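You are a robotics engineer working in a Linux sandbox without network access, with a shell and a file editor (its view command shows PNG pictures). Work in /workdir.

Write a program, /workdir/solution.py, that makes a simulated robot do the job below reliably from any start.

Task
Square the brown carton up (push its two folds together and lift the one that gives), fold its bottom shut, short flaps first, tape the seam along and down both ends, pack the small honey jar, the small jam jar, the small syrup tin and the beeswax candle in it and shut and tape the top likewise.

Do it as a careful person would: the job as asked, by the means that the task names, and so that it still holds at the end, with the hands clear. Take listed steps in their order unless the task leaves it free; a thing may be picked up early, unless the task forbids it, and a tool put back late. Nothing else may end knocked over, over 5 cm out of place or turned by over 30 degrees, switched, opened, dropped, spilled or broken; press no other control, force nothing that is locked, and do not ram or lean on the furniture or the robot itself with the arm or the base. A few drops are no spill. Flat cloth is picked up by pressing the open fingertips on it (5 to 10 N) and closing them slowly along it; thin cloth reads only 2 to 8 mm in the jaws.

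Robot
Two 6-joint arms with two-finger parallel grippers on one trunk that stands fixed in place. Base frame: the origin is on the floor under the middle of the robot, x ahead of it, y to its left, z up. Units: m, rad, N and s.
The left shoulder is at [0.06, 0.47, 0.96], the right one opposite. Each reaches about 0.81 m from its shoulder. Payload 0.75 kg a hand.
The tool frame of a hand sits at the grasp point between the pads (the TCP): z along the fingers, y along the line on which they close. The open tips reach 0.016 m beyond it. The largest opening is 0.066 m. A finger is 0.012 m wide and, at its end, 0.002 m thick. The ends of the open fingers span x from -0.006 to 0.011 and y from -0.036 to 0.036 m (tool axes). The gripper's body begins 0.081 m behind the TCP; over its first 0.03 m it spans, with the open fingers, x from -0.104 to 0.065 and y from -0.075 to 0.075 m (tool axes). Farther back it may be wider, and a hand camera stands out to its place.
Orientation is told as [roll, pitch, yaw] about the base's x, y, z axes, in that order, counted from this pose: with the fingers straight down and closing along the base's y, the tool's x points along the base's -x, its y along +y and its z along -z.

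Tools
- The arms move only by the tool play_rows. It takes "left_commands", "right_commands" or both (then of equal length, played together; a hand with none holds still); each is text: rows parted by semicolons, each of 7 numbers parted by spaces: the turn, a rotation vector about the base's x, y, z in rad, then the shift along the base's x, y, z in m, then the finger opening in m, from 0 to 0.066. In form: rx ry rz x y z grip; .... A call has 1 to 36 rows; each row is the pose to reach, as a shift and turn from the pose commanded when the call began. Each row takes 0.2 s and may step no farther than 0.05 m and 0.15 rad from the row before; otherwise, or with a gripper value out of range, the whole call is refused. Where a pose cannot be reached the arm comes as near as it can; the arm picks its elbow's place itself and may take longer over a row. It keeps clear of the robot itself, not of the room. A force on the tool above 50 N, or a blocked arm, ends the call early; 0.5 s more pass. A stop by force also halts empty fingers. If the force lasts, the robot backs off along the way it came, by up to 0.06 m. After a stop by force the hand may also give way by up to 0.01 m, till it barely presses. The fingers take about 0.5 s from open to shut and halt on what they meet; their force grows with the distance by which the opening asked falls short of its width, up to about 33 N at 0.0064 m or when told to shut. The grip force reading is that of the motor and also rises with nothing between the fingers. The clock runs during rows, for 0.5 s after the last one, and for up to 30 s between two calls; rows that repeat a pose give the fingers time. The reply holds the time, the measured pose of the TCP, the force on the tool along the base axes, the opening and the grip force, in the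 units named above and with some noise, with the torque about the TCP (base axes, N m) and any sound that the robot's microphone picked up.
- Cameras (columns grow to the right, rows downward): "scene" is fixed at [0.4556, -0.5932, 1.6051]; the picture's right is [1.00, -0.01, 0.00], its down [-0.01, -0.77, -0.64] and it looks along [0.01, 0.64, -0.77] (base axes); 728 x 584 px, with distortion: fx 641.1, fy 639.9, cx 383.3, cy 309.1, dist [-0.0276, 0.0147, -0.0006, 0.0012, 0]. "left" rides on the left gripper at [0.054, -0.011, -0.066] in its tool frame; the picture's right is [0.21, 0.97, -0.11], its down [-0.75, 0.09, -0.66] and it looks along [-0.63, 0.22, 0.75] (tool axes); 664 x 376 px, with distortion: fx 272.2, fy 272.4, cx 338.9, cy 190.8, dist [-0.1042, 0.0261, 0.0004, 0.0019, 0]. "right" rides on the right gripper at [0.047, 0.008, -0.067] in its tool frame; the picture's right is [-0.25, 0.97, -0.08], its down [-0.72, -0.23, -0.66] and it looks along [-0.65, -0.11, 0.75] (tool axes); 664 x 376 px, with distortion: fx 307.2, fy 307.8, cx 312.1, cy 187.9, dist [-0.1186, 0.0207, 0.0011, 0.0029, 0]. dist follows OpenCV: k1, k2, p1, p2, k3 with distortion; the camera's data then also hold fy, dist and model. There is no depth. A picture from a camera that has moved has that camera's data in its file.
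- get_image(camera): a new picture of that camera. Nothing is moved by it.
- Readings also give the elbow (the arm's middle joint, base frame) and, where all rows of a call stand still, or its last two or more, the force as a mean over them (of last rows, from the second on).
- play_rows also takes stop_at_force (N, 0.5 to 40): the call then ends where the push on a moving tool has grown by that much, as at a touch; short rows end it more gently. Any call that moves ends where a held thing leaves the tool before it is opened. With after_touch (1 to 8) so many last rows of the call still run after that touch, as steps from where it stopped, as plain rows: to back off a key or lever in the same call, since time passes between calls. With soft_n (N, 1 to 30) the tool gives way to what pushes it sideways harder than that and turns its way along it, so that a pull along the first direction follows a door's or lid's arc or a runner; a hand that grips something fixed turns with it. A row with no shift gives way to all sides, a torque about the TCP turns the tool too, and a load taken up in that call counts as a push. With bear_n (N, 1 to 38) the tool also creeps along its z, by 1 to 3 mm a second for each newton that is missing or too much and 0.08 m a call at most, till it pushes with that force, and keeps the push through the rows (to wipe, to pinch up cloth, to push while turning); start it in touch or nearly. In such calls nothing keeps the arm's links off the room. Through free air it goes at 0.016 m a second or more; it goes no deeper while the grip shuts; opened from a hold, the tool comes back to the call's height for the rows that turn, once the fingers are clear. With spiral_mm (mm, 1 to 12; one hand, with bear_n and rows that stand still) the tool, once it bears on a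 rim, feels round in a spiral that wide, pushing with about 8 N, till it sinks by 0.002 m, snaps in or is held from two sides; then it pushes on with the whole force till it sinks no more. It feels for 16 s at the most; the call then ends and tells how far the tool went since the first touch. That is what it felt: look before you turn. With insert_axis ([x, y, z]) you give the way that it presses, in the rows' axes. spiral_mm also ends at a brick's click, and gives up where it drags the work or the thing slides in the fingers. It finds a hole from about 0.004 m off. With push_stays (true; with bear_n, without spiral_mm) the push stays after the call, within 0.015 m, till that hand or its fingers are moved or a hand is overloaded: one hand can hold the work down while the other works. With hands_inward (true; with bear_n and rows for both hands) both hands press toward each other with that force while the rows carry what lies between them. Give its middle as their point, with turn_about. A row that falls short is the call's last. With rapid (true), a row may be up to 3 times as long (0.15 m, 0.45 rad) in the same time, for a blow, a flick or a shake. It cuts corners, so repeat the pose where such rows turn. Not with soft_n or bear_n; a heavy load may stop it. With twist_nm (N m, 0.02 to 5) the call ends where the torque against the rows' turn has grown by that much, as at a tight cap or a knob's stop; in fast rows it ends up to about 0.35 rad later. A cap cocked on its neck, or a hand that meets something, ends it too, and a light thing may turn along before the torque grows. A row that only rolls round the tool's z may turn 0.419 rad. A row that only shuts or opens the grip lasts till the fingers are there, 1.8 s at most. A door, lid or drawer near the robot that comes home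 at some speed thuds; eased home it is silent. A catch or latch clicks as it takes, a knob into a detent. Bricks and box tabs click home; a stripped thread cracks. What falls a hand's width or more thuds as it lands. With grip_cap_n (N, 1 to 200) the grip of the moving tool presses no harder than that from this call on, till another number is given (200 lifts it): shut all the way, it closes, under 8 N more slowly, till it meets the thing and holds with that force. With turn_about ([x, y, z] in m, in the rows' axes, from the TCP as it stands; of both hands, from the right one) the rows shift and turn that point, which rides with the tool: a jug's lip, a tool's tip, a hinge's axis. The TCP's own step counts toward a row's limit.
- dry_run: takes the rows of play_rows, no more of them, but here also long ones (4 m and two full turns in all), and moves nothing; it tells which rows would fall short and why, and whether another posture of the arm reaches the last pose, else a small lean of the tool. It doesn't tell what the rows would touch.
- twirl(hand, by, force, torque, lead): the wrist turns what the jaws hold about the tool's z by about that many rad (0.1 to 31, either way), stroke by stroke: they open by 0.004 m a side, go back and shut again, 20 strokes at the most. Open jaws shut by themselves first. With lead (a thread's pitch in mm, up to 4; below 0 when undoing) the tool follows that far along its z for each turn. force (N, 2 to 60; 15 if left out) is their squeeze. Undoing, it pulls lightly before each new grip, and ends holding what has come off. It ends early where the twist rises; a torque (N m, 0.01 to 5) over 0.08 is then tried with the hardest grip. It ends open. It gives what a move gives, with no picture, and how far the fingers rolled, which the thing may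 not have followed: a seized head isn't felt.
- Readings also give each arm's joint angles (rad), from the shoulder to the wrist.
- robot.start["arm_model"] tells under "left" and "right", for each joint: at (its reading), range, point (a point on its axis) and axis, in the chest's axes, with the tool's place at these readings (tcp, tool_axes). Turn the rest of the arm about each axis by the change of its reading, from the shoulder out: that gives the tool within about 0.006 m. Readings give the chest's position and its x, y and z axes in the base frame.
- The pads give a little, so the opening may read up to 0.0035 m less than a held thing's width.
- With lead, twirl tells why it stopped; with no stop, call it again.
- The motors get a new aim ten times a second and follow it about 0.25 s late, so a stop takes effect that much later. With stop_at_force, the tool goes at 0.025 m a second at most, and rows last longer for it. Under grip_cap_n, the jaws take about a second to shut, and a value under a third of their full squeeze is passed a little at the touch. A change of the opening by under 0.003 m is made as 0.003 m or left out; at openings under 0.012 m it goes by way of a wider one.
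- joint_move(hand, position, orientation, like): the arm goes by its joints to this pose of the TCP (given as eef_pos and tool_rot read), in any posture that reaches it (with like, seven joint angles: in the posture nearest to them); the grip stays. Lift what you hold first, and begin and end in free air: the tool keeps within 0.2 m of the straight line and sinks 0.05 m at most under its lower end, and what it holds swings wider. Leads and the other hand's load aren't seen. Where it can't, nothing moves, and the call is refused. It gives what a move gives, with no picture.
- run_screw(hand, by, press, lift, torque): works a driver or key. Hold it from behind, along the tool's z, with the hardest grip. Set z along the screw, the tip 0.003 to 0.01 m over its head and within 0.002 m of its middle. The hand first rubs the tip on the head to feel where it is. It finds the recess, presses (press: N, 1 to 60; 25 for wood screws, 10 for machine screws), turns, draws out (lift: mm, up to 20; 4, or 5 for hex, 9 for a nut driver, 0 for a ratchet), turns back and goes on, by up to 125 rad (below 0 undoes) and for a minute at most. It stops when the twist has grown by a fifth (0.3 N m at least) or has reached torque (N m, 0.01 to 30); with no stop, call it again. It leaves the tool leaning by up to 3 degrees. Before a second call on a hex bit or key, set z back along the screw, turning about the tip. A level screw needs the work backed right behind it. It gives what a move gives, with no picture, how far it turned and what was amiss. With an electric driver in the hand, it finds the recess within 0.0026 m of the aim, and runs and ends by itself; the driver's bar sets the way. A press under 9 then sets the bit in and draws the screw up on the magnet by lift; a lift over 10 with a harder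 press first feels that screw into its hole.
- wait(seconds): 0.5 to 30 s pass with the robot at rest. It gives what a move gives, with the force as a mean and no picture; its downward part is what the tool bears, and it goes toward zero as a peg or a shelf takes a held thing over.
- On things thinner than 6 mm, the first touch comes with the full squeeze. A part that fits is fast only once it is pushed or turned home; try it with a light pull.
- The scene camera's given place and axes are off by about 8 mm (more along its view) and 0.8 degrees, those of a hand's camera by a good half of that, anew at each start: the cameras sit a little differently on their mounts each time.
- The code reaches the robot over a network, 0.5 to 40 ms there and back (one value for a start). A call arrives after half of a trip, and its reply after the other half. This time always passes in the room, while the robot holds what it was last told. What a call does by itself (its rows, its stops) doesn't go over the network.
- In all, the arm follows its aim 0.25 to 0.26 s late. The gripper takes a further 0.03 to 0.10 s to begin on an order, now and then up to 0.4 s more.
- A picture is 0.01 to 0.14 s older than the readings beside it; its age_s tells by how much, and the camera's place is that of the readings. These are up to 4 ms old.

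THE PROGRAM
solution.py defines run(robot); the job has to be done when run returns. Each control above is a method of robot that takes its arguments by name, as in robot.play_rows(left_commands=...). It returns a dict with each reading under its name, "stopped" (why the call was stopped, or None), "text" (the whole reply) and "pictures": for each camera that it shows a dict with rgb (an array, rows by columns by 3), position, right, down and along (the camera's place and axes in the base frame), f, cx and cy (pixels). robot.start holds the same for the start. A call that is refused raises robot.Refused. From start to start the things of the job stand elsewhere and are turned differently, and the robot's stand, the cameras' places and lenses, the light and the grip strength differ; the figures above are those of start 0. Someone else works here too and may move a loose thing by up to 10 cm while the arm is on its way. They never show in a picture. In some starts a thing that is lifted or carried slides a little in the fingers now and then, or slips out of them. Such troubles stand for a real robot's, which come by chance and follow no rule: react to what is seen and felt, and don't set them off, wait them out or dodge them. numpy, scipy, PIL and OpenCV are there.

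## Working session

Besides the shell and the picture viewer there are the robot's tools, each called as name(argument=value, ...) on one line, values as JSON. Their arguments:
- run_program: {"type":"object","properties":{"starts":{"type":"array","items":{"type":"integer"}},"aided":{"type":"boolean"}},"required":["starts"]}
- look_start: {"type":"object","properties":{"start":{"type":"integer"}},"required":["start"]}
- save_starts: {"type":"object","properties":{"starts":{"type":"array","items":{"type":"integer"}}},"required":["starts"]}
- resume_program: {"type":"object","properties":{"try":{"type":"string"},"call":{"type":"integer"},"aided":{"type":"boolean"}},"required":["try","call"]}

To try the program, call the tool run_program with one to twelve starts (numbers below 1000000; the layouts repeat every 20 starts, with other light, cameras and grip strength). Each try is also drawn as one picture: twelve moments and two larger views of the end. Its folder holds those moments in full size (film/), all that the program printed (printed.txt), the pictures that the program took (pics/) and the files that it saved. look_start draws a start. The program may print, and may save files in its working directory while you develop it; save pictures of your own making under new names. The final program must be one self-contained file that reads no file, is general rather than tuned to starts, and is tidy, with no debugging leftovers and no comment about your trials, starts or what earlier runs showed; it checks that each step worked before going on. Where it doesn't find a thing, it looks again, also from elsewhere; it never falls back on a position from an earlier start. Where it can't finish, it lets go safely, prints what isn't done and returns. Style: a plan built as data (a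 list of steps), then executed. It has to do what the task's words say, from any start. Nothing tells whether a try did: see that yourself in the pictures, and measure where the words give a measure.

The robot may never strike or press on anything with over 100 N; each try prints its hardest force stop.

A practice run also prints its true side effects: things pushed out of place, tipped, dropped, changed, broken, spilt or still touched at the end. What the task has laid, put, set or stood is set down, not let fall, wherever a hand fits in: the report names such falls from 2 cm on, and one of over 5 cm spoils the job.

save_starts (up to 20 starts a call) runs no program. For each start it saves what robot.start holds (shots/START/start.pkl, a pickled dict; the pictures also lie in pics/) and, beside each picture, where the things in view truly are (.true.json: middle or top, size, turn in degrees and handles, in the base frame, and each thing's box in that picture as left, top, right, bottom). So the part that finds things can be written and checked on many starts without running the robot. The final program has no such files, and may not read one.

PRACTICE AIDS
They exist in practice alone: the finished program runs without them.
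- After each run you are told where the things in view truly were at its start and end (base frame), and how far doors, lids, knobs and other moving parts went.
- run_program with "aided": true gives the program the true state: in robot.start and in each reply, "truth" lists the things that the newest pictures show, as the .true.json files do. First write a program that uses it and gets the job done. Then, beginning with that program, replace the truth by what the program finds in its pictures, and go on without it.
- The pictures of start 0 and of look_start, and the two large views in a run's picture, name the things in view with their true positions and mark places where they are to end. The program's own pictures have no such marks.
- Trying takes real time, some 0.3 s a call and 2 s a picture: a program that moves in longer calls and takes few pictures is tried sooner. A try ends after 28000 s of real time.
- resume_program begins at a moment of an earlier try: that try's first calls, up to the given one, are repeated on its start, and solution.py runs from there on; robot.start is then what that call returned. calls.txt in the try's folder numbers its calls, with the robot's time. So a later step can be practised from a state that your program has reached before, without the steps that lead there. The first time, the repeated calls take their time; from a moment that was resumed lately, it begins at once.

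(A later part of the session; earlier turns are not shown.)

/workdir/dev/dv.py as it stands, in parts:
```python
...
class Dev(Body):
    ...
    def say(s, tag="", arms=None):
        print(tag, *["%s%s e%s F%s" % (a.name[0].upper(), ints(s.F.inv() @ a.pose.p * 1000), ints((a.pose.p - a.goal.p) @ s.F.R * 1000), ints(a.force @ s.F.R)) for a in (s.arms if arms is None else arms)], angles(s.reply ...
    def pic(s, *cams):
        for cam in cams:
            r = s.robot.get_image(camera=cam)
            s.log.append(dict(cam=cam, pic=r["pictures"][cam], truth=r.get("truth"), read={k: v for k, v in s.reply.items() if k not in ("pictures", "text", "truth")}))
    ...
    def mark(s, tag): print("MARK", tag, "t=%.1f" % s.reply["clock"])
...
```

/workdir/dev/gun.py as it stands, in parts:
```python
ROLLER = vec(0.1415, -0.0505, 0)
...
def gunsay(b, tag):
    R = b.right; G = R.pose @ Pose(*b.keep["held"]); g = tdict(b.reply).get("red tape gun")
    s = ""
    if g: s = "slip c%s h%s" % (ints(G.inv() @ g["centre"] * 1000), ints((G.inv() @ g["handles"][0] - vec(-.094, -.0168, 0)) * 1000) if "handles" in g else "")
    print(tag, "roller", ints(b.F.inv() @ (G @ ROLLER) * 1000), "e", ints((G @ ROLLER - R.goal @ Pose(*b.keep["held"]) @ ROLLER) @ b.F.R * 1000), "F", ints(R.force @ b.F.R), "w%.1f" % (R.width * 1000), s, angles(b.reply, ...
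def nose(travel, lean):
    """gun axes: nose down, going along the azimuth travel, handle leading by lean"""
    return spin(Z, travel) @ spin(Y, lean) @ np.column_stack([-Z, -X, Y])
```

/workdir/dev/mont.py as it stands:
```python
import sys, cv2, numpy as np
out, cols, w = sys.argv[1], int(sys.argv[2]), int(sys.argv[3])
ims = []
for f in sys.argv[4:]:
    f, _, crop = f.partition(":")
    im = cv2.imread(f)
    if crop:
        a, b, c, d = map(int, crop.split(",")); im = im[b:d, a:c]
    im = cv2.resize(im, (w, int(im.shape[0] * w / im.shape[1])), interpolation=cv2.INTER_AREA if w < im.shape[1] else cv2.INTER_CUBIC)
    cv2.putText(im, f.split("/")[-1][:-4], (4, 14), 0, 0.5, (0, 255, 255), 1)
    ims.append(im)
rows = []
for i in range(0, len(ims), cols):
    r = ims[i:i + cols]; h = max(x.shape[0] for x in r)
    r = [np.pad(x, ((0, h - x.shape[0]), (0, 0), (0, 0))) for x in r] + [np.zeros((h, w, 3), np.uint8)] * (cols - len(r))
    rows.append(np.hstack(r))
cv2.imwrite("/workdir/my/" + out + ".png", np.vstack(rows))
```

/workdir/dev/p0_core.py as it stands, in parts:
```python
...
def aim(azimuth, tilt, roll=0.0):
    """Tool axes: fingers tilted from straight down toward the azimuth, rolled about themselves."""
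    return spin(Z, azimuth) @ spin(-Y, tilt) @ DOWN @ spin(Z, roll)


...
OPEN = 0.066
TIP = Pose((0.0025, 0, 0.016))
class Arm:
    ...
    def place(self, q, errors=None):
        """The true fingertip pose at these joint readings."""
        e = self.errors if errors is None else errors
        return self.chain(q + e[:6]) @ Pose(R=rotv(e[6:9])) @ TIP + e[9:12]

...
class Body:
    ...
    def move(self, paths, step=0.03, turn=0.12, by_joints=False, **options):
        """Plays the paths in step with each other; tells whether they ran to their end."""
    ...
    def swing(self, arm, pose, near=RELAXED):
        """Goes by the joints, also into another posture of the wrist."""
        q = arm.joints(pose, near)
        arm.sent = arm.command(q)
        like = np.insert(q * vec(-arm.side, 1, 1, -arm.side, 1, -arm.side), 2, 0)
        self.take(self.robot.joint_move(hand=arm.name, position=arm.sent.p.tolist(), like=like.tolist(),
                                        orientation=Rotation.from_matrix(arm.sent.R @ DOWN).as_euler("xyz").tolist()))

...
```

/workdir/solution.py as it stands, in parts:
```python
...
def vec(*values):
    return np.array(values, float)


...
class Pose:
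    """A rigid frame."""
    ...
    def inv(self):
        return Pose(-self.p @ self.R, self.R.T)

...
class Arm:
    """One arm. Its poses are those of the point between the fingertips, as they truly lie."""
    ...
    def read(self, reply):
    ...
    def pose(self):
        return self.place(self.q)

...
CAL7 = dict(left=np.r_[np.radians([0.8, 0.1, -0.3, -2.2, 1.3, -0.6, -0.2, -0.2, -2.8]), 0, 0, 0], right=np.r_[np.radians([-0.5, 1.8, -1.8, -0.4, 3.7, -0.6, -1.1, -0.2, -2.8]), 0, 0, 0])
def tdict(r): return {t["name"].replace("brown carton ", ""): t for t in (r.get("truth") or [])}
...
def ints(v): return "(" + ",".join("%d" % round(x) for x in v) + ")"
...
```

resume_program(try="038_start7", call=50, aided=true)

```text
start 7: the program ran to its end; ended at 161 s after 25 calls; force stops 0; side effects: gift carton back bottom is still touched; gift carton front bottom is still touched; gift tape gun is still touched; picture: runs/041_start7/film.png
truly, at the start (base frame, m): brown carton middle [0.435, 0.008, 0.743], turned -102.0 degrees; small honey jar middle [0.351, 0.247, 0.775], turned -174.0 degrees; brown carton inside top [0.392, 0.017, 0.829], turned -102.0 degrees; small jam jar middle [0.483, 0.26, 0.772], turned 170.0 degrees; small syrup tin middle [0.303, -0.389, 0.776], turned 125.0 degrees; beeswax candle middle [0.565, -0.293, 0.77], turned 32.0 degrees; brown carton left bottom flap middle [0.354, 0.061, 0.75], turned to 0.0 degrees (shut 90.0, open 0.0); brown carton front bottom flap middle [0.343, 0.027, 0.743], turned to 0.0 degrees (shut 90.0, open 0.0); brown carton left wall middle [0.442, 0.042, 0.75], turned to 2.0 degrees (shut 90.0, open 0.0); brown carton back bottom flap middle [0.308, -0.139, 0.752], turned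 to 0.0 degrees (shut 90.0, open 0.0); brown carton right bottom flap middle [0.305, -0.174, 0.746], turned to -0.0 degrees (shut 90.0, open 0.0); brown carton back wall middle [0.4, -0.158, 0.752], turned to 178.0 degrees (shut 90.0, open 0.0); brown carton left top flap middle [0.53, 0.024, 0.75], turned to 0.0 degrees (shut 90.0, open 0.0); brown carton right wall middle [0.393, -0.193, 0.746], turned to 2.0 degrees (shut 90.0, open 0.0); brown carton front top flap middle [0.527, -0.011, 0.743], turned to 0.0 degrees (shut 90.0, open 0.0); brown carton back top flap middle [0.492, -0.178, 0.752], turned to 0.0 degrees (shut 90.0, open 0.0)
truly, at the end (base frame, m): brown carton middle [0.35, -0.118, 0.877], turned -48.0 degrees; small honey jar middle [0.379, 0.451, 0.775], turned -140.0 degrees; brown carton inside top [0.414, -0.06, 0.922], turned -48.0 degrees; small jam jar middle [0.5, 0.451, 0.772], turned -167.0 degrees; small syrup tin middle [0.303, -0.389, 0.776], turned 125.0 degrees; beeswax candle middle [0.663, -0.357, 0.77], turned 23.0 degrees; brown carton back bottom flap middle [0.449, -0.032, 0.928], turned to 90.2 degrees (shut 90.0, open 0.0); brown carton front bottom flap middle [0.382, -0.089, 0.928], turned to 90.3 degrees (shut 90.0, open 0.0); brown carton left bottom flap middle [0.362, -0.002, 0.924], turned to 90.0 degrees (shut 90.0, open 0.0); red tape gun middle [0.613, -0.327, 1.136], turned 42.0 degrees; brown carton right bottom flap middle [0.469, -0.118, 0.924], turned to 90.0 degrees (shut 90.0, open 0.0); brown carton back wall middle [0.481, -0.003, 0.877], turned to 91.0 degrees (shut 90.0, open 0.0); brown carton right wall middle [0.497, -0.151, 0.877], turned to 89.0 degrees (shut 90.0, open 0.0); brown carton front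 top flap middle [0.35, -0.117, 0.784], turned to 0.5 degrees (shut 90.0, open 0.0); brown carton right top flap middle [0.497, -0.151, 0.787], turned to 0.0 degrees (shut 90.0, open 0.0); carton leaflet middle [0.757, 0.004, 0.874], turned -78.0 degrees
truly, parts that move: brown carton left bottom flap turns from 90 (shut) to 0 (open) degrees: 0 at the start, 0 to 90 on the way, 90 at the end; brown carton front bottom flap turns from 90 (shut) to 0 (open) degrees: 0 at the start, 0 to 90.3 on the way, 90.3 at the end; brown carton left wall turns from 90 (shut) to 0 (open) degrees: 2 at the start, 2 to 2 on the way, 2 at the end; brown carton back bottom flap turns from 90 (shut) to 0 (open) degrees: 0 at the start, 0 to 90.3 on the way, 90.2 at the end; brown carton right bottom flap turns from 90 (shut) to 0 (open) degrees: -0 at the start, -0 to 90 on the way, 90 at the end; brown carton back wall turns from 90 (shut) to 0 (open) degrees: 178 at the start, 91 to 178 on the way, 91 at the end; brown carton left top flap turns from 90 (shut) to 0 (open) degrees: 0 at the start, 0 to 0 on the way, -0 at the end; brown carton right wall turns from 90 (shut) to 0 (open) degrees: 2 at the start, 2 to 89 on the way, 89 at the end
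resumed 038_start7 0.0004
width 0.0218
flip roller (-131,-452,83) e (1,1,-3) F (7,-4,-5) w21.8 slip c(-4,-6,-33) h(7,-5,11) kb=46 fb=46 rb=88 rw=89 C(-87,0,-52) y-50 t90
hold L(2,15,5) e(-1,-5,19) F(-1,-2,12) kb=90 fb=90 rb=90 rw=89 C(-86,-1,-52) y-50 t90
near roller (-6,-160,-53) e (2,0,2) F (1,-2,0) w21.8 slip c(-6,-7,-33) h(5,-8,10) kb=90 fb=90 rb=90 rw=89 C(-86,-1,-52) y-50 t90
MARK near t=146.2
touch roller (-6,-126,-58) e (2,-4,-3) F (9,-7,-10) w21.8 slip c(-5,-6,-32) h(6,-6,11) kb=90 fb=90 rb=90 rw=89 C(-85,5,-52) y-48 t90
edge roller (-5,-121,0) e (3,1,0) F (1,-1,-11) w21.8 slip c(-3,-6,-31) h(7,-6,11) kb=90 fb=90 rb=90 rw=89 C(-85,5,-52) y-48 t90
top roller (-4,-40,6) e (4,0,4) F (6,-2,-3) w21.8 slip c(2,1,-26) h(9,-1,11) kb=90 fb=90 lb=90 rb=90 rw=89 C(-85,5,-52) y-48 t90
MARK top t=157.3
lift roller (-4,-40,61) e (4,0,1) F (1,-1,-10) w21.8 slip c(3,-1,-25) h(10,-1,11) kb=90 fb=90 lb=90 rb=90 rw=89 C(-85,5,-52) y-48 t90
away roller (-47,-279,63) e (3,1,3) F (-7,7,-6) w21.8 slip c(-2,-6,-31) h(7,-7,7) kb=90 fb=90 lb=90 rb=90 rw=89 C(-85,5,-52) y-48 t90
```

```bash
cd /workdir/dev; python3 - <<'EOF'
import pickle,glob,runpy
globals().update(runpy.run_path('/workdir/solution.py'))
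st = pickle.load(open("/workdir/shots/7/start.pkl", "rb")); R=Arm('right',st); R.errors=CAL7['right']
f=open(glob.glob('/workdir/runs/041_*/state.pkl')[0],'rb'); S=[]
while 1:
    try: S.append(pickle.load(f))
    except EOFError: break
held=Pose(*S[-1]['keep']['held'])
for s in S[3:11]:
    r=s['reply']; R.read(r); g=tdict(r).get('red tape gun'); G=R.pose@held
    print(s['clock'],R.q.round(2),g and (ints(G.inv()@g['centre']*1000), ints((G.inv() @ g["handles"][0] - vec(-.094, -.0168, 0)) * 1000)), R.width)
EOF
```

```text
127.7 [ 0.07  0.4   1.82  0.02  0.84 -1.93] ('(0,0,-60)', '(1,-1,-60)') 0.0499
128.6 [ 0.07  0.52  1.85  0.01  0.69 -1.92] ('(0,0,-2)', '(1,-1,-2)') 0.0499
130.1 [ 0.07  0.53  1.85  0.01  0.68 -1.92] ('(0,1,0)', '(1,1,0)') 0.0218
132.2 [ 0.07  0.26  1.71  0.01  1.11 -1.92] ('(-1,1,-4)', '(-1,1,-2)') 0.0218
136.4 [ 0.1  -0.04  1.84 -0.01  0.3  -0.5 ] ('(-5,-6,-32)', '(6,-6,12)') 0.0218
137.7 [ 0.1  -0.04  1.85  0.   -0.3  -0.5 ] ('(-4,-6,-33)', '(7,-5,11)') 0.0218
138.8 [ 0.1  -0.04  1.85  0.   -0.3  -0.51] ('(-4,-6,-32)', '(7,-6,11)') 0.0218
142.2 [ 0.1  -0.04  1.85  0.   -0.3  -0.51] ('(-4,-6,-32)', '(7,-6,11)') 0.0218
```

```bash
cd /workdir/dev; cat > e20.py <<'EOF'
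def run(robot):
    b = Dev(robot); L, R = b.arms
    C = b.F; held = Pose(*b.keep["held"]); R.load = (4.4, TIP @ (held @ vec(0.02, 0, 0)))
    def sl():
        G = R.pose @ held; g = tdict(b.reply).get("red tape gun"); print(g and ints(G.inv() @ g["centre"] * 1000), end=" ")
    b.move({R: [0.0] * 20}); sl()
    q = vec(0.1, -0.05, 1.85, 0, 0.3, -0.5); q0 = R.q_sent
    for i in range(1, 6): b.move({R: [R.place(q0 + (q - q0) * i / 5)]}, by_joints=True, step=0.02, turn=0.08); sl()
    q[4] = -0.3; b.swing(R, R.place(q), q); gunsay(b, "flip")
    G = lambda y, z, lean, x=-0.004: C @ Pose((x, y, z), nose(90, lean)) @ Pose(-ROLLER) @ held.inv()
    H = lambda y, z: C @ Pose((0.003, y, z), aim(-90, 45, 0))
    b.move({L: [(H(0.02, 0.09), OPEN)]}, by_joints=True); b.move({L: [H(0.02, 0.05), (H(0.02, 0.035), 0.05), (H(0.02, 0.015), 0.04), H(0.02, -0.014)]}, step=0.008)
    b.move({R: [G(-0.18, 0.02, -30)]}, by_joints=True); b.move({R: [G(-0.16, -0.055, -30)]}); gunsay(b, "near"); b.mark("near")
    b.move({R: [G(-0.126, -0.055, -30)]}, step=0.006); gunsay(b, "touch")
    b.move({R: [G(-0.126, 0.0, -30)]}, step=0.006); b.pic("left")
    b.move({R: [G(-0.120, 0.002, -10), G(-0.11, 0.002, 0), G(-0.04, 0.002, 0)]}, step=0.006); gunsay(b, "top"); b.pic("scene", "left"); b.mark("top")
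    b.move({R: [G(-0.04, 0.06, 0)]}); b.pic("left")
    b.move({R: [G(-0.28, 0.06, 0, -0.05)]}); b.pic("scene", "left")
EOF
./mk p0_core.py dv.py gun.py e20.py; ./cn 041 132.2
```

```text
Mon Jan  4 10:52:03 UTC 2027
58 132.2 s play_rows
mock ok, 36 s, min wrist 0.23
```

resume_program(try="041_start7", call=58, aided=true)

```text
start 7: the program ran to its end; ended at 170 s after 22 calls; force stops 0; side effects: gift carton back bottom is still touched; gift carton front bottom is still touched; gift tape gun is still touched; picture: runs/042_start7/film.png
truly, at the start (base frame, m): brown carton middle [0.435, 0.008, 0.743], turned -102.0 degrees; small honey jar middle [0.351, 0.247, 0.775], turned -174.0 degrees; brown carton inside top [0.392, 0.017, 0.829], turned -102.0 degrees; small jam jar middle [0.483, 0.26, 0.772], turned 170.0 degrees; small syrup tin middle [0.303, -0.389, 0.776], turned 125.0 degrees; beeswax candle middle [0.565, -0.293, 0.77], turned 32.0 degrees; brown carton left bottom flap middle [0.354, 0.061, 0.75], turned to 0.0 degrees (shut 90.0, open 0.0); brown carton front bottom flap middle [0.343, 0.027, 0.743], turned to 0.0 degrees (shut 90.0, open 0.0); brown carton left wall middle [0.442, 0.042, 0.75], turned to 2.0 degrees (shut 90.0, open 0.0); brown carton back bottom flap middle [0.308, -0.139, 0.752], turned to 0.0 degrees (shut 90.0, open 0.0); brown carton right bottom flap middle [0.305, -0.174, 0.746], turned to -0.0 degrees (shut 90.0, open 0.0); brown carton back wall middle [0.4, -0.158, 0.752], turned to 178.0 degrees (shut 90.0, open 0.0); brown carton left top flap middle [0.53, 0.024, 0.75], turned to 0.0 degrees (shut 90.0, open 0.0); brown carton right wall middle [0.393, -0.193, 0.746],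 turned to 2.0 degrees (shut 90.0, open 0.0); brown carton front top flap middle [0.527, -0.011, 0.743], turned to 0.0 degrees (shut 90.0, open 0.0); brown carton back top flap middle [0.492, -0.178, 0.752], turned to 0.0 degrees (shut 90.0, open 0.0)
truly, at the end (base frame, m): brown carton middle [0.298, -0.06, 0.877], turned -50.0 degrees; small honey jar middle [0.379, 0.451, 0.775], turned -140.0 degrees; small jam jar middle [0.5, 0.451, 0.772], turned -167.0 degrees; small syrup tin middle [0.303, -0.389, 0.776], turned 125.0 degrees; beeswax candle middle [0.663, -0.357, 0.77], turned 23.0 degrees; brown carton right bottom flap middle [0.416, -0.064, 0.924], turned to 90.0 degrees (shut 90.0, open 0.0); brown carton back bottom flap middle [0.399, 0.023, 0.928], turned to 90.3 degrees (shut 90.0, open 0.0); brown carton front bottom flap middle [0.331, -0.032, 0.928], turned to 90.3 degrees (shut 90.0, open 0.0); red tape gun middle [0.597, -0.339, 1.136], turned 89.0 degrees; brown carton right wall middle [0.443, -0.097, 0.877], turned to 89.4 degrees (shut 90.0, open 0.0); brown carton back wall middle [0.432, 0.051, 0.877], turned to 90.6 degrees (shut 90.0, open 0.0); brown carton left bottom flap middle [0.314, 0.055, 0.924], turned to 90.0 degrees (shut 90.0, open 0.0); brown carton right top flap middle [0.443, -0.098, 0.787], turned to 0.0 degrees (shut 90.0, open 0.0); brown carton front top flap middle [0.298, -0.06, 0.784], turned to 0.4 degrees (shut 90.0, open 0.0); carton leaflet middle [0.757, 0.004, 0.874], turned -78.0 degrees
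truly, parts that move: brown carton left bottom flap turns from 90 (shut) to 0 (open) degrees: 0 at the start, 0 to 90 on the way, 90 at the end; brown carton front bottom flap turns from 90 (shut) to 0 (open) degrees: 0 at the start, 0 to 90.3 on the way, 90.3 at the end; brown carton left wall turns from 90 (shut) to 0 (open) degrees: 2 at the start, 2 to 2 on the way, 2 at the end; brown carton back bottom flap turns from 90 (shut) to 0 (open) degrees: 0 at the start, 0 to 90.3 on the way, 90.3 at the end; brown carton right bottom flap turns from 90 (shut) to 0 (open) degrees: -0 at the start, -0 to 90 on the way, 90 at the end; brown carton back wall turns from 90 (shut) to 0 (open) degrees: 178 at the start, 90.6 to 178 on the way, 90.6 at the end; brown carton left top flap turns from 90 (shut) to 0 (open) degrees: 0 at the start, 0 to 0 on the way, 0 at the end; brown carton right wall turns from 90 (shut) to 0 (open) degrees: 2 at the start, 2 to 89.4 on the way, 89.4 at the end
resumed 041_start7 0.0002
(-1,1,-3) (-3,1,-4) (-3,-1,-6) (-5,-3,-7) (-4,-4,-8) (-3,-7,-8) flip roller (-131,-453,84) e (1,0,-2) F (5,-3,-6) w21.8 slip c(-2,-7,-9) h(-2,-5,-8) kb=46 fb=46 rb=88 rw=89 C(-87,0,-52) y-50 t90
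near roller (0,-160,-52) e (4,0,3) F (1,-1,1) w21.8 slip c(-4,-7,-10) h(-4,-6,-9) kb=90 fb=90 rb=90 rw=89 C(-86,0,-52) y-51 t90
MARK near t=154.3
touch roller (-2,-131,-57) e (2,-5,-2) F (9,-7,-9) w21.8 slip c(-3,-6,-9) h(-4,-5,-9) kb=90 fb=90 rb=90 rw=89 C(-87,11,-52) y-50 t90
top roller (-1,-48,6) e (3,-8,4) F (4,-3,-3) w21.8 slip c(1,0,-6) h(1,1,-6) kb=90 fb=90 lb=90 rb=90 rw=89 C(-88,83,-52) y-50 t90
MARK top t=165.7
```

```bash
cd /workdir/dev; python3 mont.py a 3 500 ../runs/042_start7/pics/*.png; ./js 042 left 150 170
```

```text
150.3 [ 1.03  0.5   1.46 -0.29  0.36  0.27] [-1.03  0.52  1.46  0.29  0.37 -0.27] [0.3976, -0.0528, 0.9494] [0.396, -0.05, 0.934] [-1.7, 0.3, 12.5] None
153.2 [ 1.03  0.5   1.46 -0.28  0.36  0.27] [-1.03  0.52  1.46  0.29  0.37 -0.27] [0.3971, -0.0532, 0.9493] [0.396, -0.05, 0.934] [-0.7, -0.6, 13.3] None
154.3 [ 1.03  0.5   1.46 -0.28  0.36  0.27] [-1.03  0.52  1.46  0.29  0.37 -0.27] [0.3971, -0.0532, 0.9493] [0.396, -0.05, 0.934] [-0.4, -0.4, 12.6] None
156.0 [ 1.03  0.5   1.46 -0.28  0.36  0.27] [-1.03  0.52  1.46  0.29  0.37 -0.27] [0.3971, -0.0532, 0.9493] [0.396, -0.05, 0.934] [-1.5, 0.3, 13.4] None
158.5 [ 1.03  0.5   1.46 -0.28  0.36  0.27] [-1.03  0.52  1.46  0.29  0.37 -0.27] [0.3971, -0.0532, 0.9493] [0.396, -0.05, 0.934] [-0.6, -0.2, 12.2] None
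165.7 [ 1.03  0.5   1.46 -0.28  0.36  0.27] [-1.03  0.52  1.46  0.29  0.37 -0.27] [0.3971, -0.0532, 0.9493] [0.396, -0.05, 0.934] [-1.2, -0.3, 12.5] None
166.7 [ 1.03  0.5   1.46 -0.28  0.36  0.27] [-1.03  0.52  1.46  0.29  0.37 -0.27] [0.3971, -0.0532, 0.9493] [0.396, -0.05, 0.934] [-0.7, -0.3, 12.7] None
169.8 [ 1.03  0.5   1.46 -0.28  0.36  0.27] [-1.03  0.52  1.46  0.29  0.37 -0.27] [0.3971, -0.0532, 0.9493] [0.396, -0.05, 0.934] [-0.5, 0.0, 12.2] None
```

View /workdir/my/a.png

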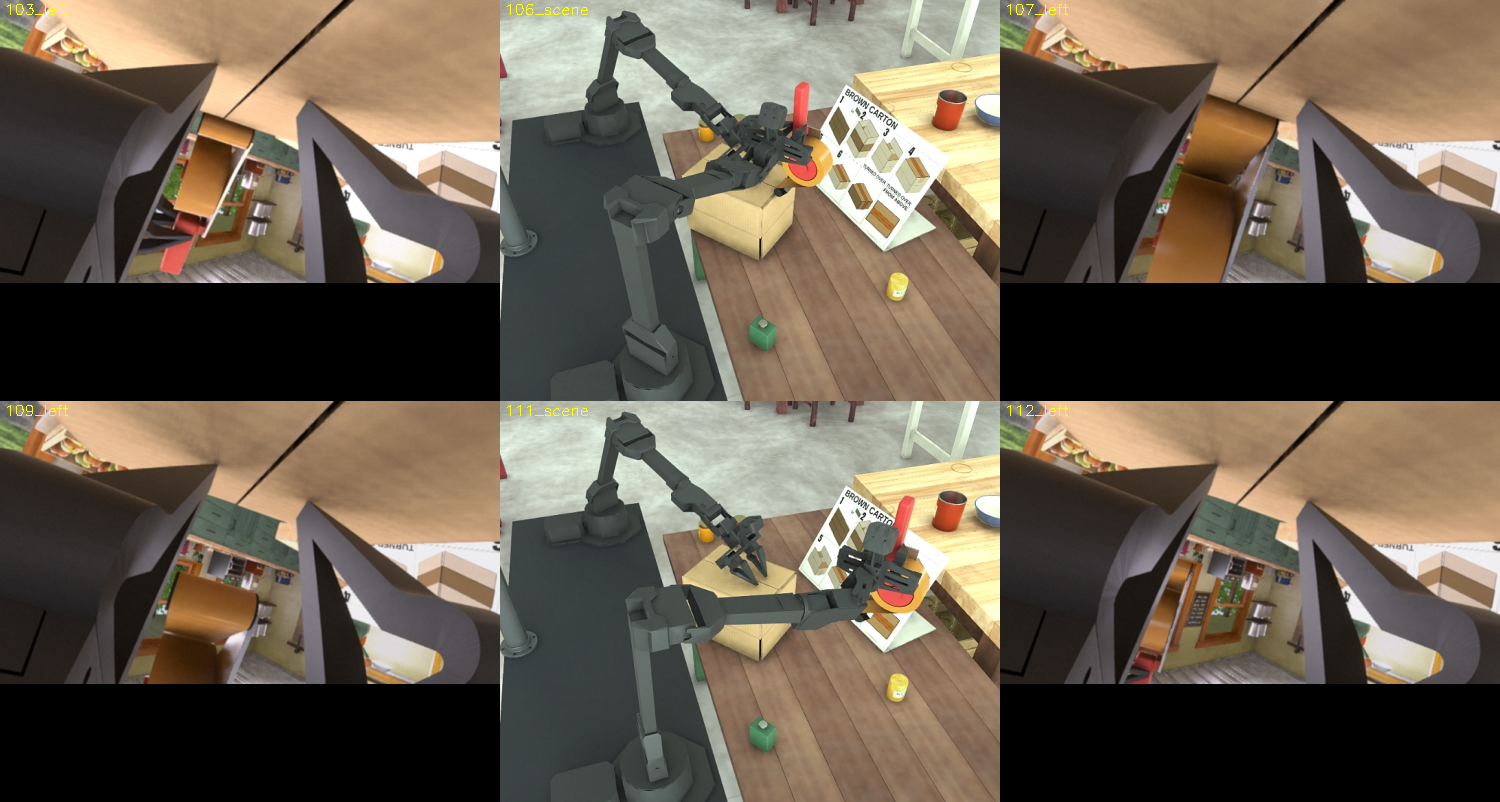

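```bash
cd /workdir/dev; cat > e22.py <<'EOF'
def run(robot):
    b = Dev(robot); L, R = b.arms
    C = b.F; held = Pose(*b.keep["held"])
    G = lambda y, z, lean, x=-0.006: C @ Pose((x, y, z), nose(90, lean)) @ Pose(-ROLLER) @ held.inv()
    H = lambda y, z: C @ Pose((0.003, y, z), aim(-90, 45, 0))
    b.move({L: [H(0.02, -0.03)]}); b.say("hold", [L])
    b.move({R: [G(-0.16, 0.04, -10), G(-0.115, 0.04, 10), G(-0.115, 0.02, 10)]}); b.move({R: [G(-0.115, -0.012, 10)]}, step=0.006); gunsay(b, "press"); b.pic("left")
    b.move({R: [G(-0.05, -0.012, 10)]}, step=0.006); gunsay(b, "top"); b.pic("scene", "left")
    b.move({R: [G(-0.05, 0.06, 0)]}); b.pic("left")
    b.move({R: [G(-0.17, 0.04, -30), G(-0.17, -0.05, -55), G(-0.14, -0.05, -55)]}); b.move({R: [G(-0.118, -0.05, -55)]}, step=0.006); gunsay(b, "wall")
    b.move({R: [G(-0.118, 0.0, -55), G(-0.118, 0.015, -45), G(-0.11, 0.015, -40)]}, step=0.006); gunsay(b, "edge"); b.pic("scene")
    b.move({R: [G(-0.11, 0.07, 0), G(-0.28, 0.1, 0, -0.05)]}); b.pic("scene")
EOF
./mk p0_core.py dv.py gun.py e22.py; ./cn 042 154.3
```

```text
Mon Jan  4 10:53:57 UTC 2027
69 154.3 s play_rows
mock ok, 22 s, min wrist 0.32
```

resume_program(try="042_start7", call=69, aided=true)

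```text
start 7: the program ran to its end; ended at 177 s after 15 calls; force stops 0; side effects: gift carton back bottom is still touched; gift carton front bottom is still touched; gift tape gun is still touched; picture: runs/043_start7/film.png
truly, at the start (base frame, m): brown carton middle [0.435, 0.008, 0.743], turned -102.0 degrees; small honey jar middle [0.351, 0.247, 0.775], turned -174.0 degrees; brown carton inside top [0.392, 0.017, 0.829], turned -102.0 degrees; small jam jar middle [0.483, 0.26, 0.772], turned 170.0 degrees; small syrup tin middle [0.303, -0.389, 0.776], turned 125.0 degrees; beeswax candle middle [0.565, -0.293, 0.77], turned 32.0 degrees; brown carton left bottom flap middle [0.354, 0.061, 0.75], turned to 0.0 degrees (shut 90.0, open 0.0); brown carton front bottom flap middle [0.343, 0.027, 0.743], turned to 0.0 degrees (shut 90.0, open 0.0); brown carton left wall middle [0.442, 0.042, 0.75], turned to 2.0 degrees (shut 90.0, open 0.0); brown carton back bottom flap middle [0.308, -0.139, 0.752], turned to 0.0 degrees (shut 90.0, open 0.0); brown carton right bottom flap middle [0.305, -0.174, 0.746], turned to -0.0 degrees (shut 90.0, open 0.0); brown carton back wall middle [0.4, -0.158, 0.752], turned to 178.0 degrees (shut 90.0, open 0.0); brown carton left top flap middle [0.53, 0.024, 0.75], turned to 0.0 degrees (shut 90.0, open 0.0); brown carton right wall middle [0.393, -0.193, 0.746], turned to 2.0 degrees (shut 90.0, open 0.0); brown carton front top flap middle [0.527, -0.011, 0.743], turned to 0.0 degrees (shut 90.0, open 0.0); brown carton back top flap middle [0.492, -0.178, 0.752], turned to 0.0 degrees (shut 90.0, open 0.0)
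truly, at the end (base frame, m): brown carton middle [0.34, -0.106, 0.877], turned -50.0 degrees; small honey jar middle [0.379, 0.451, 0.775], turned -140.0 degrees; brown carton inside top [0.407, -0.051, 0.922], turned -50.0 degrees; small jam jar middle [0.5, 0.451, 0.772], turned -167.0 degrees; small syrup tin middle [0.303, -0.389, 0.776], turned 125.0 degrees; beeswax candle middle [0.663, -0.357, 0.77], turned 23.0 degrees; brown carton front bottom flap middle [0.373, -0.079, 0.928], turned to 90.3 degrees (shut 90.0, open 0.0); brown carton back bottom flap middle [0.442, -0.025, 0.928], turned to 90.3 degrees (shut 90.0, open 0.0); brown carton right bottom flap middle [0.458, -0.112, 0.924], turned to 90.3 degrees (shut 90.0, open 0.0); red tape gun middle [0.596, -0.338, 1.171], turned 84.0 degrees; brown carton right wall middle [0.486, -0.145, 0.877], turned to 88.9 degrees (shut 90.0, open 0.0); brown carton front top flap middle [0.34, -0.106, 0.784], turned to -0.1 degrees (shut 90.0, open 0.0); brown carton right top flap middle [0.486, -0.146, 0.787], turned to 0.0 degrees (shut 90.0, open 0.0); carton leaflet middle [0.757, 0.004, 0.874], turned -78.0 degrees
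truly, parts that move: brown carton left bottom flap turns from 90 (shut) to 0 (open) degrees: 0 at the start, 0 to 90.2 on the way, 90.2 at the end; brown carton front bottom flap turns from 90 (shut) to 0 (open) degrees: 0 at the start, 0 to 90.3 on the way, 90.3 at the end; brown carton left wall turns from 90 (shut) to 0 (open) degrees: 2 at the start, 2 to 2 on the way, 2 at the end; brown carton back bottom flap turns from 90 (shut) to 0 (open) degrees: 0 at the start, 0 to 90.3 on the way, 90.3 at the end; brown carton right bottom flap turns from 90 (shut) to 0 (open) degrees: -0 at the start, -0 to 90.3 on the way, 90.3 at the end; brown carton back wall turns from 90 (shut) to 0 (open) degrees: 178 at the start, 91.1 to 178 on the way, 91.1 at the end; brown carton left top flap turns from 90 (shut) to 0 (open) degrees: 0 at the start, 0 to 0 on the way, 0 at the end; brown carton right wall turns from 90 (shut) to 0 (open) degrees: 2 at the start, 2 to 88.9 on the way, 88.9 at the end
resumed 042_start7 0.0009
hold L(-1,12,5) e(-4,-8,35) F(0,-3,19) kb=90 fb=90 lb=90 rb=90 rw=89 C(-86,0,-52) y-51 t90
TEXT heard: rip
press roller (6,-112,18) e (12,3,30) F (0,-1,15) w21.8 slip c(5,-2,-5) h(6,-1,-5) kb=90 fb=90 lb=90 rb=90 rw=89 C(-83,0,-52) y-51 t90
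TEXT heard: rip, rip
top roller (8,-59,19) e (14,-9,31) F (-6,-3,9) w21.8 slip c(6,0,-5) h(7,1,-5) kb=90 fb=90 lb=90 rb=90 rw=89 C(-85,-1,-52) y-51 t90
TEXT heard: snap
wall roller (-5,-125,-53) e (1,-7,-3) F (7,-9,-10) w21.8 slip c(1,-9,-10) h(3,-9,-9) kb=90 fb=90 rb=90 rw=89 C(-86,19,-52) y-50 t90
edge roller (-4,-110,16) e (2,0,1) F (8,-6,-7) w21.8 slip c(4,-7,-9) h(3,-7,-8) kb=90 fb=90 rb=90 rw=89 C(-85,21,-52) y-50 t90
```

```bash
cd /workdir/dev; ls ../runs/043_start7/pics/*.png; P=../runs/043_start7/pics; python3 mont.py a 3 500 $P/101_left.png $P/104_left.png $P/106_left.png $P/103_scene.png:250,120,510,320 $P/110_scene.png:250,120,510,320 $P/112_scene.png:250,120,510,320
```

```text
../runs/043_start7/pics/106_left.png
../runs/043_start7/pics/108_scene.png
../runs/043_start7/pics/109_left.png
../runs/043_start7/pics/111_left.png
../runs/043_start7/pics/116_scene.png
../runs/043_start7/pics/118_scene.png[ WARN:0@0.007] global loadsave.cpp:275 findDecoder imread_('../runs/043_start7/pics/101_left.png'): can't open/read file: check file path/integrity
Traceback (most recent call last):
  File "/workdir/dev/mont.py", line 9, in <module>
    im = cv2.resize(im, (w, int(im.shape[0] * w / im.shape[1])), interpolation=cv2.INTER_AREA if w < im.shape[1] else cv2.INTER_CUBIC)
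                                ^^^^^^^^
AttributeError: 'NoneType' object has no attribute 'shape'
```

```bash
cd /workdir/dev; cat > mp <<'EOF'
#!/bin/bash
# mp RUN COLS W [scene crop] [grep filter] : montage of a run's pics
f=""; for p in $(ls /workdir/runs/$1_*/pics/*.png | grep -E "${5:-.}"); do if [[ $p == *scene* && -n "$4" ]]; then f="$f $p:$4"; else f="$f $p"; fi; done
python3 /workdir/dev/mont.py a $2 $3 $f
EOF
chmod +x mp; ./mp 043 3 500 230,130,530,300
```

```text
(no output)
```

View /workdir/my/a.png

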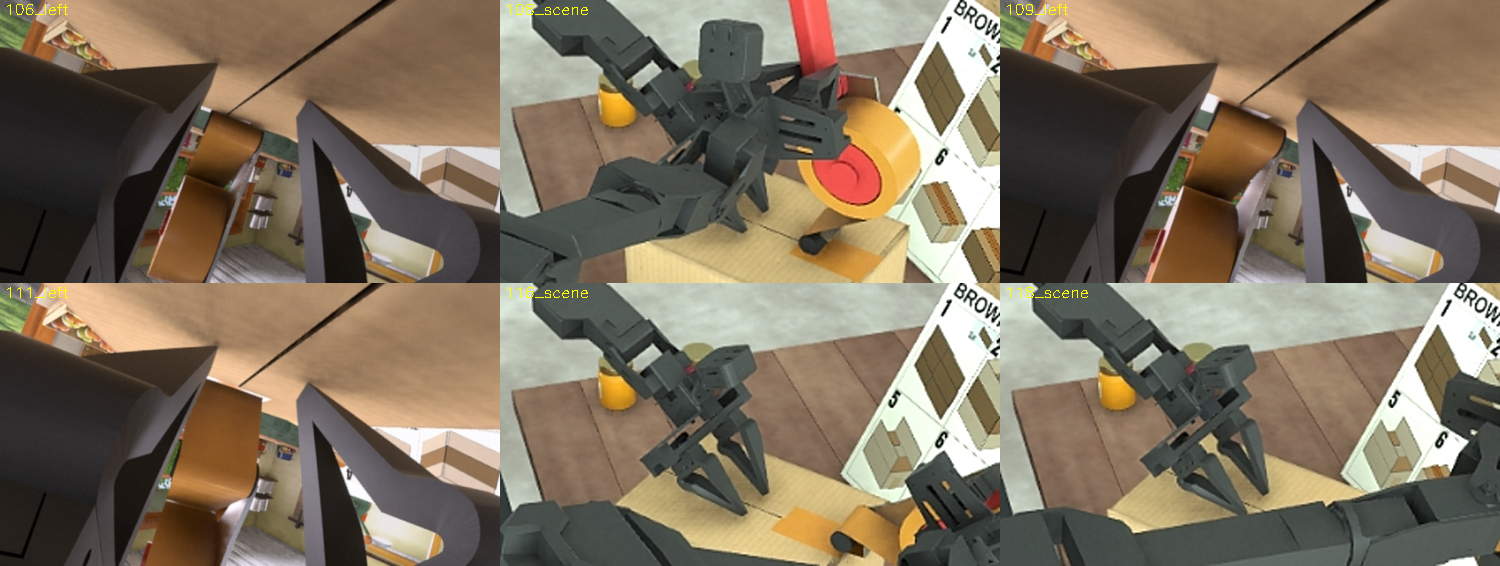

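```bash
cd /workdir/dev
cat > e23.py <<'EOF'
def run(robot):
    b = Dev(robot); L, R = b.arms
    C = b.F = b.F @ Pose((0, 0.021, 0)); held = Pose(*b.keep["held"])
    G = lambda y, z, lean, x=-0.012: C @ Pose((x, y, z), nose(90, lean)) @ Pose(-ROLLER) @ held.inv()
    H = lambda y, z, t=45: C @ Pose((0.003, y, z), aim(-90, t, 0))
    b.move({L: [H(0.0, 0.05)]}); b.say("rel", [])
    b.move({L: [H(0.1, 0.06, 20), (H(0.145, 0.04, 10), OPEN), H(0.14, -0.04, 10), H(0.125, -0.04, 10)]}); b.say("back", [L])
    b.move({R: [G(-0.17, 0.04, -30), G(-0.17, -0.05, -40), G(-0.145, -0.05, -40)]}); b.mark("backed")
    for y in (-0.135, -0.128, -0.121, -0.114, -0.107, -0.10):
        b.move({R: [G(y, -0.05, -40)]}, step=0.004); gunsay(b, "wall")
        if "rip" in b.reply["text"]: break
    b.move({R: [G(y, -0.02, -40)]}, step=0.006); gunsay(b, "up")
    b.move({R: [G(-0.15, 0.03, -20)]}); b.pic("scene")
EOF
sed -i 's/    print(tag, "roller".*/    print(tag, "roller", ints(b.F.inv() @ (G @ ROLLER) * 1000), "e", ints((G @ ROLLER - R.goal @ Pose(*b.keep["held"]) @ ROLLER) @ b.F.R * 1000), "F", ints(R.force @ b.F.R), s, " ".join(w for w in angles(b.reply, b.F).split() if w[:2] not in ("lb", "rb", "lw", "rw", "t9")))/' gun.py
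./mk p0_core.py dv.py gun.py e23.py;  ./cn 043 $(tail -1 ../runs/043*/calls.txt | cut -d' ' -f2)
```

```text
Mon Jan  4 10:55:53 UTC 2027
83 176.9 s play_rows
mock ok, 10 s, min wrist 0.35
```

resume_program(try="043_start7", call=83, aided=true)

```text
start 7: the program ran to its end; ended at 188 s after 7 calls; force stops 0; side effects: gift tape gun is still touched; picture: runs/044_start7/film.png
truly, at the start (base frame, m): brown carton middle [0.435, 0.008, 0.743], turned -102.0 degrees; small honey jar middle [0.351, 0.247, 0.775], turned -174.0 degrees; brown carton inside top [0.392, 0.017, 0.829], turned -102.0 degrees; small jam jar middle [0.483, 0.26, 0.772], turned 170.0 degrees; small syrup tin middle [0.303, -0.389, 0.776], turned 125.0 degrees; beeswax candle middle [0.565, -0.293, 0.77], turned 32.0 degrees; brown carton left bottom flap middle [0.354, 0.061, 0.75], turned to 0.0 degrees (shut 90.0, open 0.0); brown carton front bottom flap middle [0.343, 0.027, 0.743], turned to 0.0 degrees (shut 90.0, open 0.0); brown carton left wall middle [0.442, 0.042, 0.75], turned to 2.0 degrees (shut 90.0, open 0.0); brown carton back bottom flap middle [0.308, -0.139, 0.752], turned to 0.0 degrees (shut 90.0, open 0.0); brown carton right bottom flap middle [0.305, -0.174, 0.746], turned to -0.0 degrees (shut 90.0, open 0.0); brown carton back wall middle [0.4, -0.158, 0.752], turned to 178.0 degrees (shut 90.0, open 0.0); brown carton left top flap middle [0.53, 0.024, 0.75], turned to 0.0 degrees (shut 90.0, open 0.0); brown carton right wall middle [0.393, -0.193, 0.746], turned to 2.0 degrees (shut 90.0, open 0.0); brown carton front top flap middle [0.527, -0.011, 0.743], turned to 0.0 degrees (shut 90.0, open 0.0); brown carton back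 top flap middle [0.492, -0.178, 0.752], turned to 0.0 degrees (shut 90.0, open 0.0)
truly, at the end (base frame, m): brown carton middle [0.345, -0.111, 0.877], turned -51.0 degrees; small honey jar middle [0.379, 0.451, 0.775], turned -140.0 degrees; brown carton inside top [0.412, -0.055, 0.922], turned -51.0 degrees; small jam jar middle [0.5, 0.451, 0.772], turned -167.0 degrees; small syrup tin middle [0.303, -0.389, 0.776], turned 125.0 degrees; beeswax candle middle [0.663, -0.357, 0.77], turned 23.0 degrees; brown carton left wall middle [0.336, 0.038, 0.877], turned to 88.9 degrees (shut 90.0, open 0.0); brown carton left bottom flap middle [0.363, 0.004, 0.924], turned to 90.0 degrees (shut 90.0, open 0.0); red tape gun middle [0.558, -0.234, 1.068], turned 125.0 degrees; brown carton front bottom flap middle [0.378, -0.083, 0.928], turned to 90.3 degrees (shut 90.0, open 0.0); brown carton back bottom flap middle [0.448, -0.03, 0.928], turned to 90.3 degrees (shut 90.0, open 0.0); brown carton back wall middle [0.481, -0.003, 0.877], turned to 91.1 degrees (shut 90.0, open 0.0); brown carton front top flap middle [0.345, -0.111, 0.784], turned to -0.1 degrees (shut 90.0, open 0.0); brown carton right bottom flap middle [0.464, -0.117, 0.924], turned to 90.0 degrees (shut 90.0, open 0.0); brown carton right wall middle [0.491, -0.151, 0.877], turned to 88.9 degrees (shut 90.0, open 0.0); brown carton right top flap middle [0.49, -0.151, 0.787], turned to 0.0 degrees (shut 90.0, open 0.0)
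truly, parts that move: brown carton left bottom flap turns from 90 (shut) to 0 (open) degrees: 0 at the start, 0 to 90.2 on the way, 90 at the end; brown carton front bottom flap turns from 90 (shut) to 0 (open) degrees: 0 at the start, 0 to 90.3 on the way, 90.3 at the end; brown carton left wall turns from 90 (shut) to 0 (open) degrees: 2 at the start, 2 to 88.9 on the way, 88.9 at the end; brown carton back bottom flap turns from 90 (shut) to 0 (open) degrees: 0 at the start, 0 to 90.3 on the way, 90.3 at the end; brown carton right bottom flap turns from 90 (shut) to 0 (open) degrees: -0 at the start, -0 to 90.3 on the way, 90 at the end; brown carton back wall turns from 90 (shut) to 0 (open) degrees: 178 at the start, 91.1 to 178 on the way, 91.1 at the end; brown carton left top flap turns from 90 (shut) to 0 (open) degrees: 0 at the start, 0 to 0 on the way, 0 at the end; brown carton right wall turns from 90 (shut) to 0 (open) degrees: 2 at the start, 2 to 88.9 on the way, 88.9 at the end
resumed 043_start7 0.0008
rel kb=90 fb=90 lb=90 rb=90 rw=89 C(-84,5,-52) y-51 t90
back L(3,126,-40) e(0,1,0) F(0,12,-2) kb=90 fb=90 lb=90 rb=90 rw=89 C(-85,-7,-52) y-50 t90
TEXT heard: rip
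MARK backed t=183.6
wall roller (-9,-155,-55) e (3,-20,-5) F (7,-13,-9) slip c(9,-6,-10) h(9,-6,-8) kb=90 fb=90 C(-85,-7,-52) y-50
TEXT heard: rip
up roller (-9,-152,-28) e (3,-17,-8) F (0,-5,-11) slip c(9,-5,-10) h(9,-7,-8) kb=90 fb=90 C(-85,-7,-52) y-51
```

```bash
cd /workdir/dev; cat > e24.py <<'EOF'
def run(robot):
    b = Dev(robot); L, R = b.arms
    C = b.F = b.F @ Pose((0, -0.007, 0)); held = Pose(*b.keep["held"]) + 0; held = held @ Pose((0.007, -0.004, -0.008)); b.keep["held"] = (held.p, held.R)
    G = lambda y, z, lean, x=-0.005: C @ Pose((x, y, z), nose(90, lean)) @ Pose(-ROLLER) @ held.inv()
    H = lambda y, z, t=45: C @ Pose((0.003, y, z), aim(-90, t, 0))
    b.move({L: [H(0.145, -0.04, 10), H(0.145, 0.05, 10), C @ Pose((0.15, 0.1, 0.06), aim(-120, 50, 0))]})
    b.move({R: [G(-0.10, 0.025, 0), G(0.0, 0.025, 10)]}, step=0.012); gunsay(b, "hover"); b.pic("scene", "left")
    for z in (0.012, 0.008, 0.004, 0.0):
        b.move({R: [G(0.0, z, 10)]}, step=0.012); gunsay(b, "z")
    b.move({R: [G(0.06, 0.0, 25), G(0.11, 0.0, 50)]}, step=0.012); gunsay(b, "end"); b.pic("scene"); b.mark("end")
    b.move({R: [G(0.125, 0.02, 50), G(0.145, 0.01, 55), G(0.145, -0.05, 60)]}, step=0.012); gunsay(b, "down"); b.pic("scene")
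    b.move({L: [C @ Pose((0.15, 0.26, -0.02), aim(-130, 60, 0))]}); b.pic("left"); b.mark("down")
EOF
./mk p0_core.py dv.py gun.py e24.py;  ./cn 044 $(tail -1 ../runs/044*/calls.txt | cut -d' ' -f2)
```

```text
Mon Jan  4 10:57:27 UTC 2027
89 187.5 s play_rows
mock ok, 20 s, min wrist 0.47
```

resume_program(try="044_start7", call=89, aided=true)

```text
start 7: the program ran to its end; ended at 209 s after 14 calls; force stops 0; side effects: gift tape gun is still touched; picture: runs/045_start7/film.png
truly, at the start (base frame, m): brown carton middle [0.435, 0.008, 0.743], turned -102.0 degrees; small honey jar middle [0.351, 0.247, 0.775], turned -174.0 degrees; brown carton inside top [0.392, 0.017, 0.829], turned -102.0 degrees; small jam jar middle [0.483, 0.26, 0.772], turned 170.0 degrees; small syrup tin middle [0.303, -0.389, 0.776], turned 125.0 degrees; beeswax candle middle [0.565, -0.293, 0.77], turned 32.0 degrees; brown carton left bottom flap middle [0.354, 0.061, 0.75], turned to 0.0 degrees (shut 90.0, open 0.0); brown carton front bottom flap middle [0.343, 0.027, 0.743], turned to 0.0 degrees (shut 90.0, open 0.0); brown carton left wall middle [0.442, 0.042, 0.75], turned to 2.0 degrees (shut 90.0, open 0.0); brown carton back bottom flap middle [0.308, -0.139, 0.752], turned to 0.0 degrees (shut 90.0, open 0.0); brown carton right bottom flap middle [0.305, -0.174, 0.746], turned to -0.0 degrees (shut 90.0, open 0.0); brown carton back wall middle [0.4, -0.158, 0.752], turned to 178.0 degrees (shut 90.0, open 0.0); brown carton left top flap middle [0.53, 0.024, 0.75], turned to 0.0 degrees (shut 90.0, open 0.0); brown carton right wall middle [0.393, -0.193, 0.746], turned to 2.0 degrees (shut 90.0, open 0.0); brown carton front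 top flap middle [0.527, -0.011, 0.743], turned to 0.0 degrees (shut 90.0, open 0.0); brown carton back top flap middle [0.492, -0.178, 0.752], turned to 0.0 degrees (shut 90.0, open 0.0)
truly, at the end (base frame, m): brown carton middle [0.348, -0.114, 0.877], turned -50.0 degrees; small honey jar middle [0.379, 0.451, 0.775], turned -140.0 degrees; brown carton inside top [0.415, -0.059, 0.922], turned -50.0 degrees; small jam jar middle [0.5, 0.451, 0.772], turned -167.0 degrees; small syrup tin middle [0.303, -0.389, 0.776], turned 125.0 degrees; beeswax candle middle [0.663, -0.357, 0.77], turned 23.0 degrees; red tape gun middle [0.257, 0.116, 0.995], turned -49.0 degrees; brown carton left wall middle [0.337, 0.034, 0.877], turned to 88.9 degrees (shut 90.0, open 0.0); brown carton left bottom flap middle [0.365, 0.0, 0.924], turned to 90.0 degrees (shut 90.0, open 0.0); brown carton left top flap middle [0.337, 0.034, 0.787], turned to -0.0 degrees (shut 90.0, open 0.0); brown carton back wall middle [0.483, -0.005, 0.877], turned to 91.1 degrees (shut 90.0, open 0.0); brown carton back bottom flap middle [0.45, -0.033, 0.928], turned to 90.2 degrees (shut 90.0, open 0.0); brown carton front bottom flap middle [0.381, -0.087, 0.928], turned to 90.3 degrees (shut 90.0, open 0.0); brown carton back top flap middle [0.483, -0.006, 0.784], turned to 0.7 degrees (shut 90.0, open 0.0); brown carton front top flap middle [0.348, -0.114, 0.784], turned to -0.1 degrees (shut 90.0, open 0.0); brown carton right bottom flap middle [0.467, -0.12, 0.924], turned to 90.0 degrees (shut 90.0, open 0.0)
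truly, parts that move: brown carton left bottom flap turns from 90 (shut) to 0 (open) degrees: 0 at the start, 0 to 90 on the way, 90 at the end; brown carton front bottom flap turns from 90 (shut) to 0 (open) degrees: 0 at the start, 0 to 90.3 on the way, 90.3 at the end; brown carton left wall turns from 90 (shut) to 0 (open) degrees: 2 at the start, 2 to 88.9 on the way, 88.9 at the end; brown carton back bottom flap turns from 90 (shut) to 0 (open) degrees: 0 at the start, 0 to 90.3 on the way, 90.2 at the end; brown carton right bottom flap turns from 90 (shut) to 0 (open) degrees: -0 at the start, -0 to 90.3 on the way, 90 at the end; brown carton back wall turns from 90 (shut) to 0 (open) degrees: 178 at the start, 91.1 to 178 on the way, 91.1 at the end; brown carton left top flap turns from 90 (shut) to 0 (open) degrees: 0 at the start, 0 to 0 on the way, -0 at the end; brown carton right wall turns from 90 (shut) to 0 (open) degrees: 2 at the start, 2 to 88.9 on the way, 88.9 at the end
resumed 044_start7 0.0003
TEXT heard: snap
hover roller (-2,-1,28) e (3,-1,3) F (-8,-4,-5) slip c(9,8,3) h(10,4,4) kb=90 fb=90 C(-85,0,-52) y-51
z roller (-1,-1,20) e (4,-1,8) F (2,0,4) slip c(8,7,3) h(9,5,4) kb=90 fb=90 C(-85,0,-52) y-51
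TEXT heard: rip
z roller (0,-1,19) e (5,-1,11) F (1,0,5) slip c(8,7,3) h(9,5,4) kb=90 fb=90 C(-85,0,-52) y-51
z roller (2,-1,20) e (7,-1,16) F (0,1,6) slip c(8,7,4) h(9,5,3) kb=90 fb=90 C(-85,0,-52) y-51
z roller (3,-2,19) e (8,-2,19) F (3,1,10) slip c(7,7,4) h(8,5,4) kb=90 fb=90 C(-85,0,-52) y-51
TEXT heard: rip, rip, rip
end roller (0,106,14) e (5,-4,14) F (-7,-9,-1) slip c(12,7,2) h(13,5,2) kb=90 fb=90 C(-85,0,-52) y-51
MARK end t=203.1
down roller (-4,147,-48) e (1,2,2) F (-5,-6,-1) slip c(13,7,2) h(14,5,1) kb=90 fb=90 C(-84,-5,-52) y-50
MARK down t=208.6
```

```bash
cd /workdir/dev; ./mp 045 3 500 200,130,530,340
```

```text
(no output)
```

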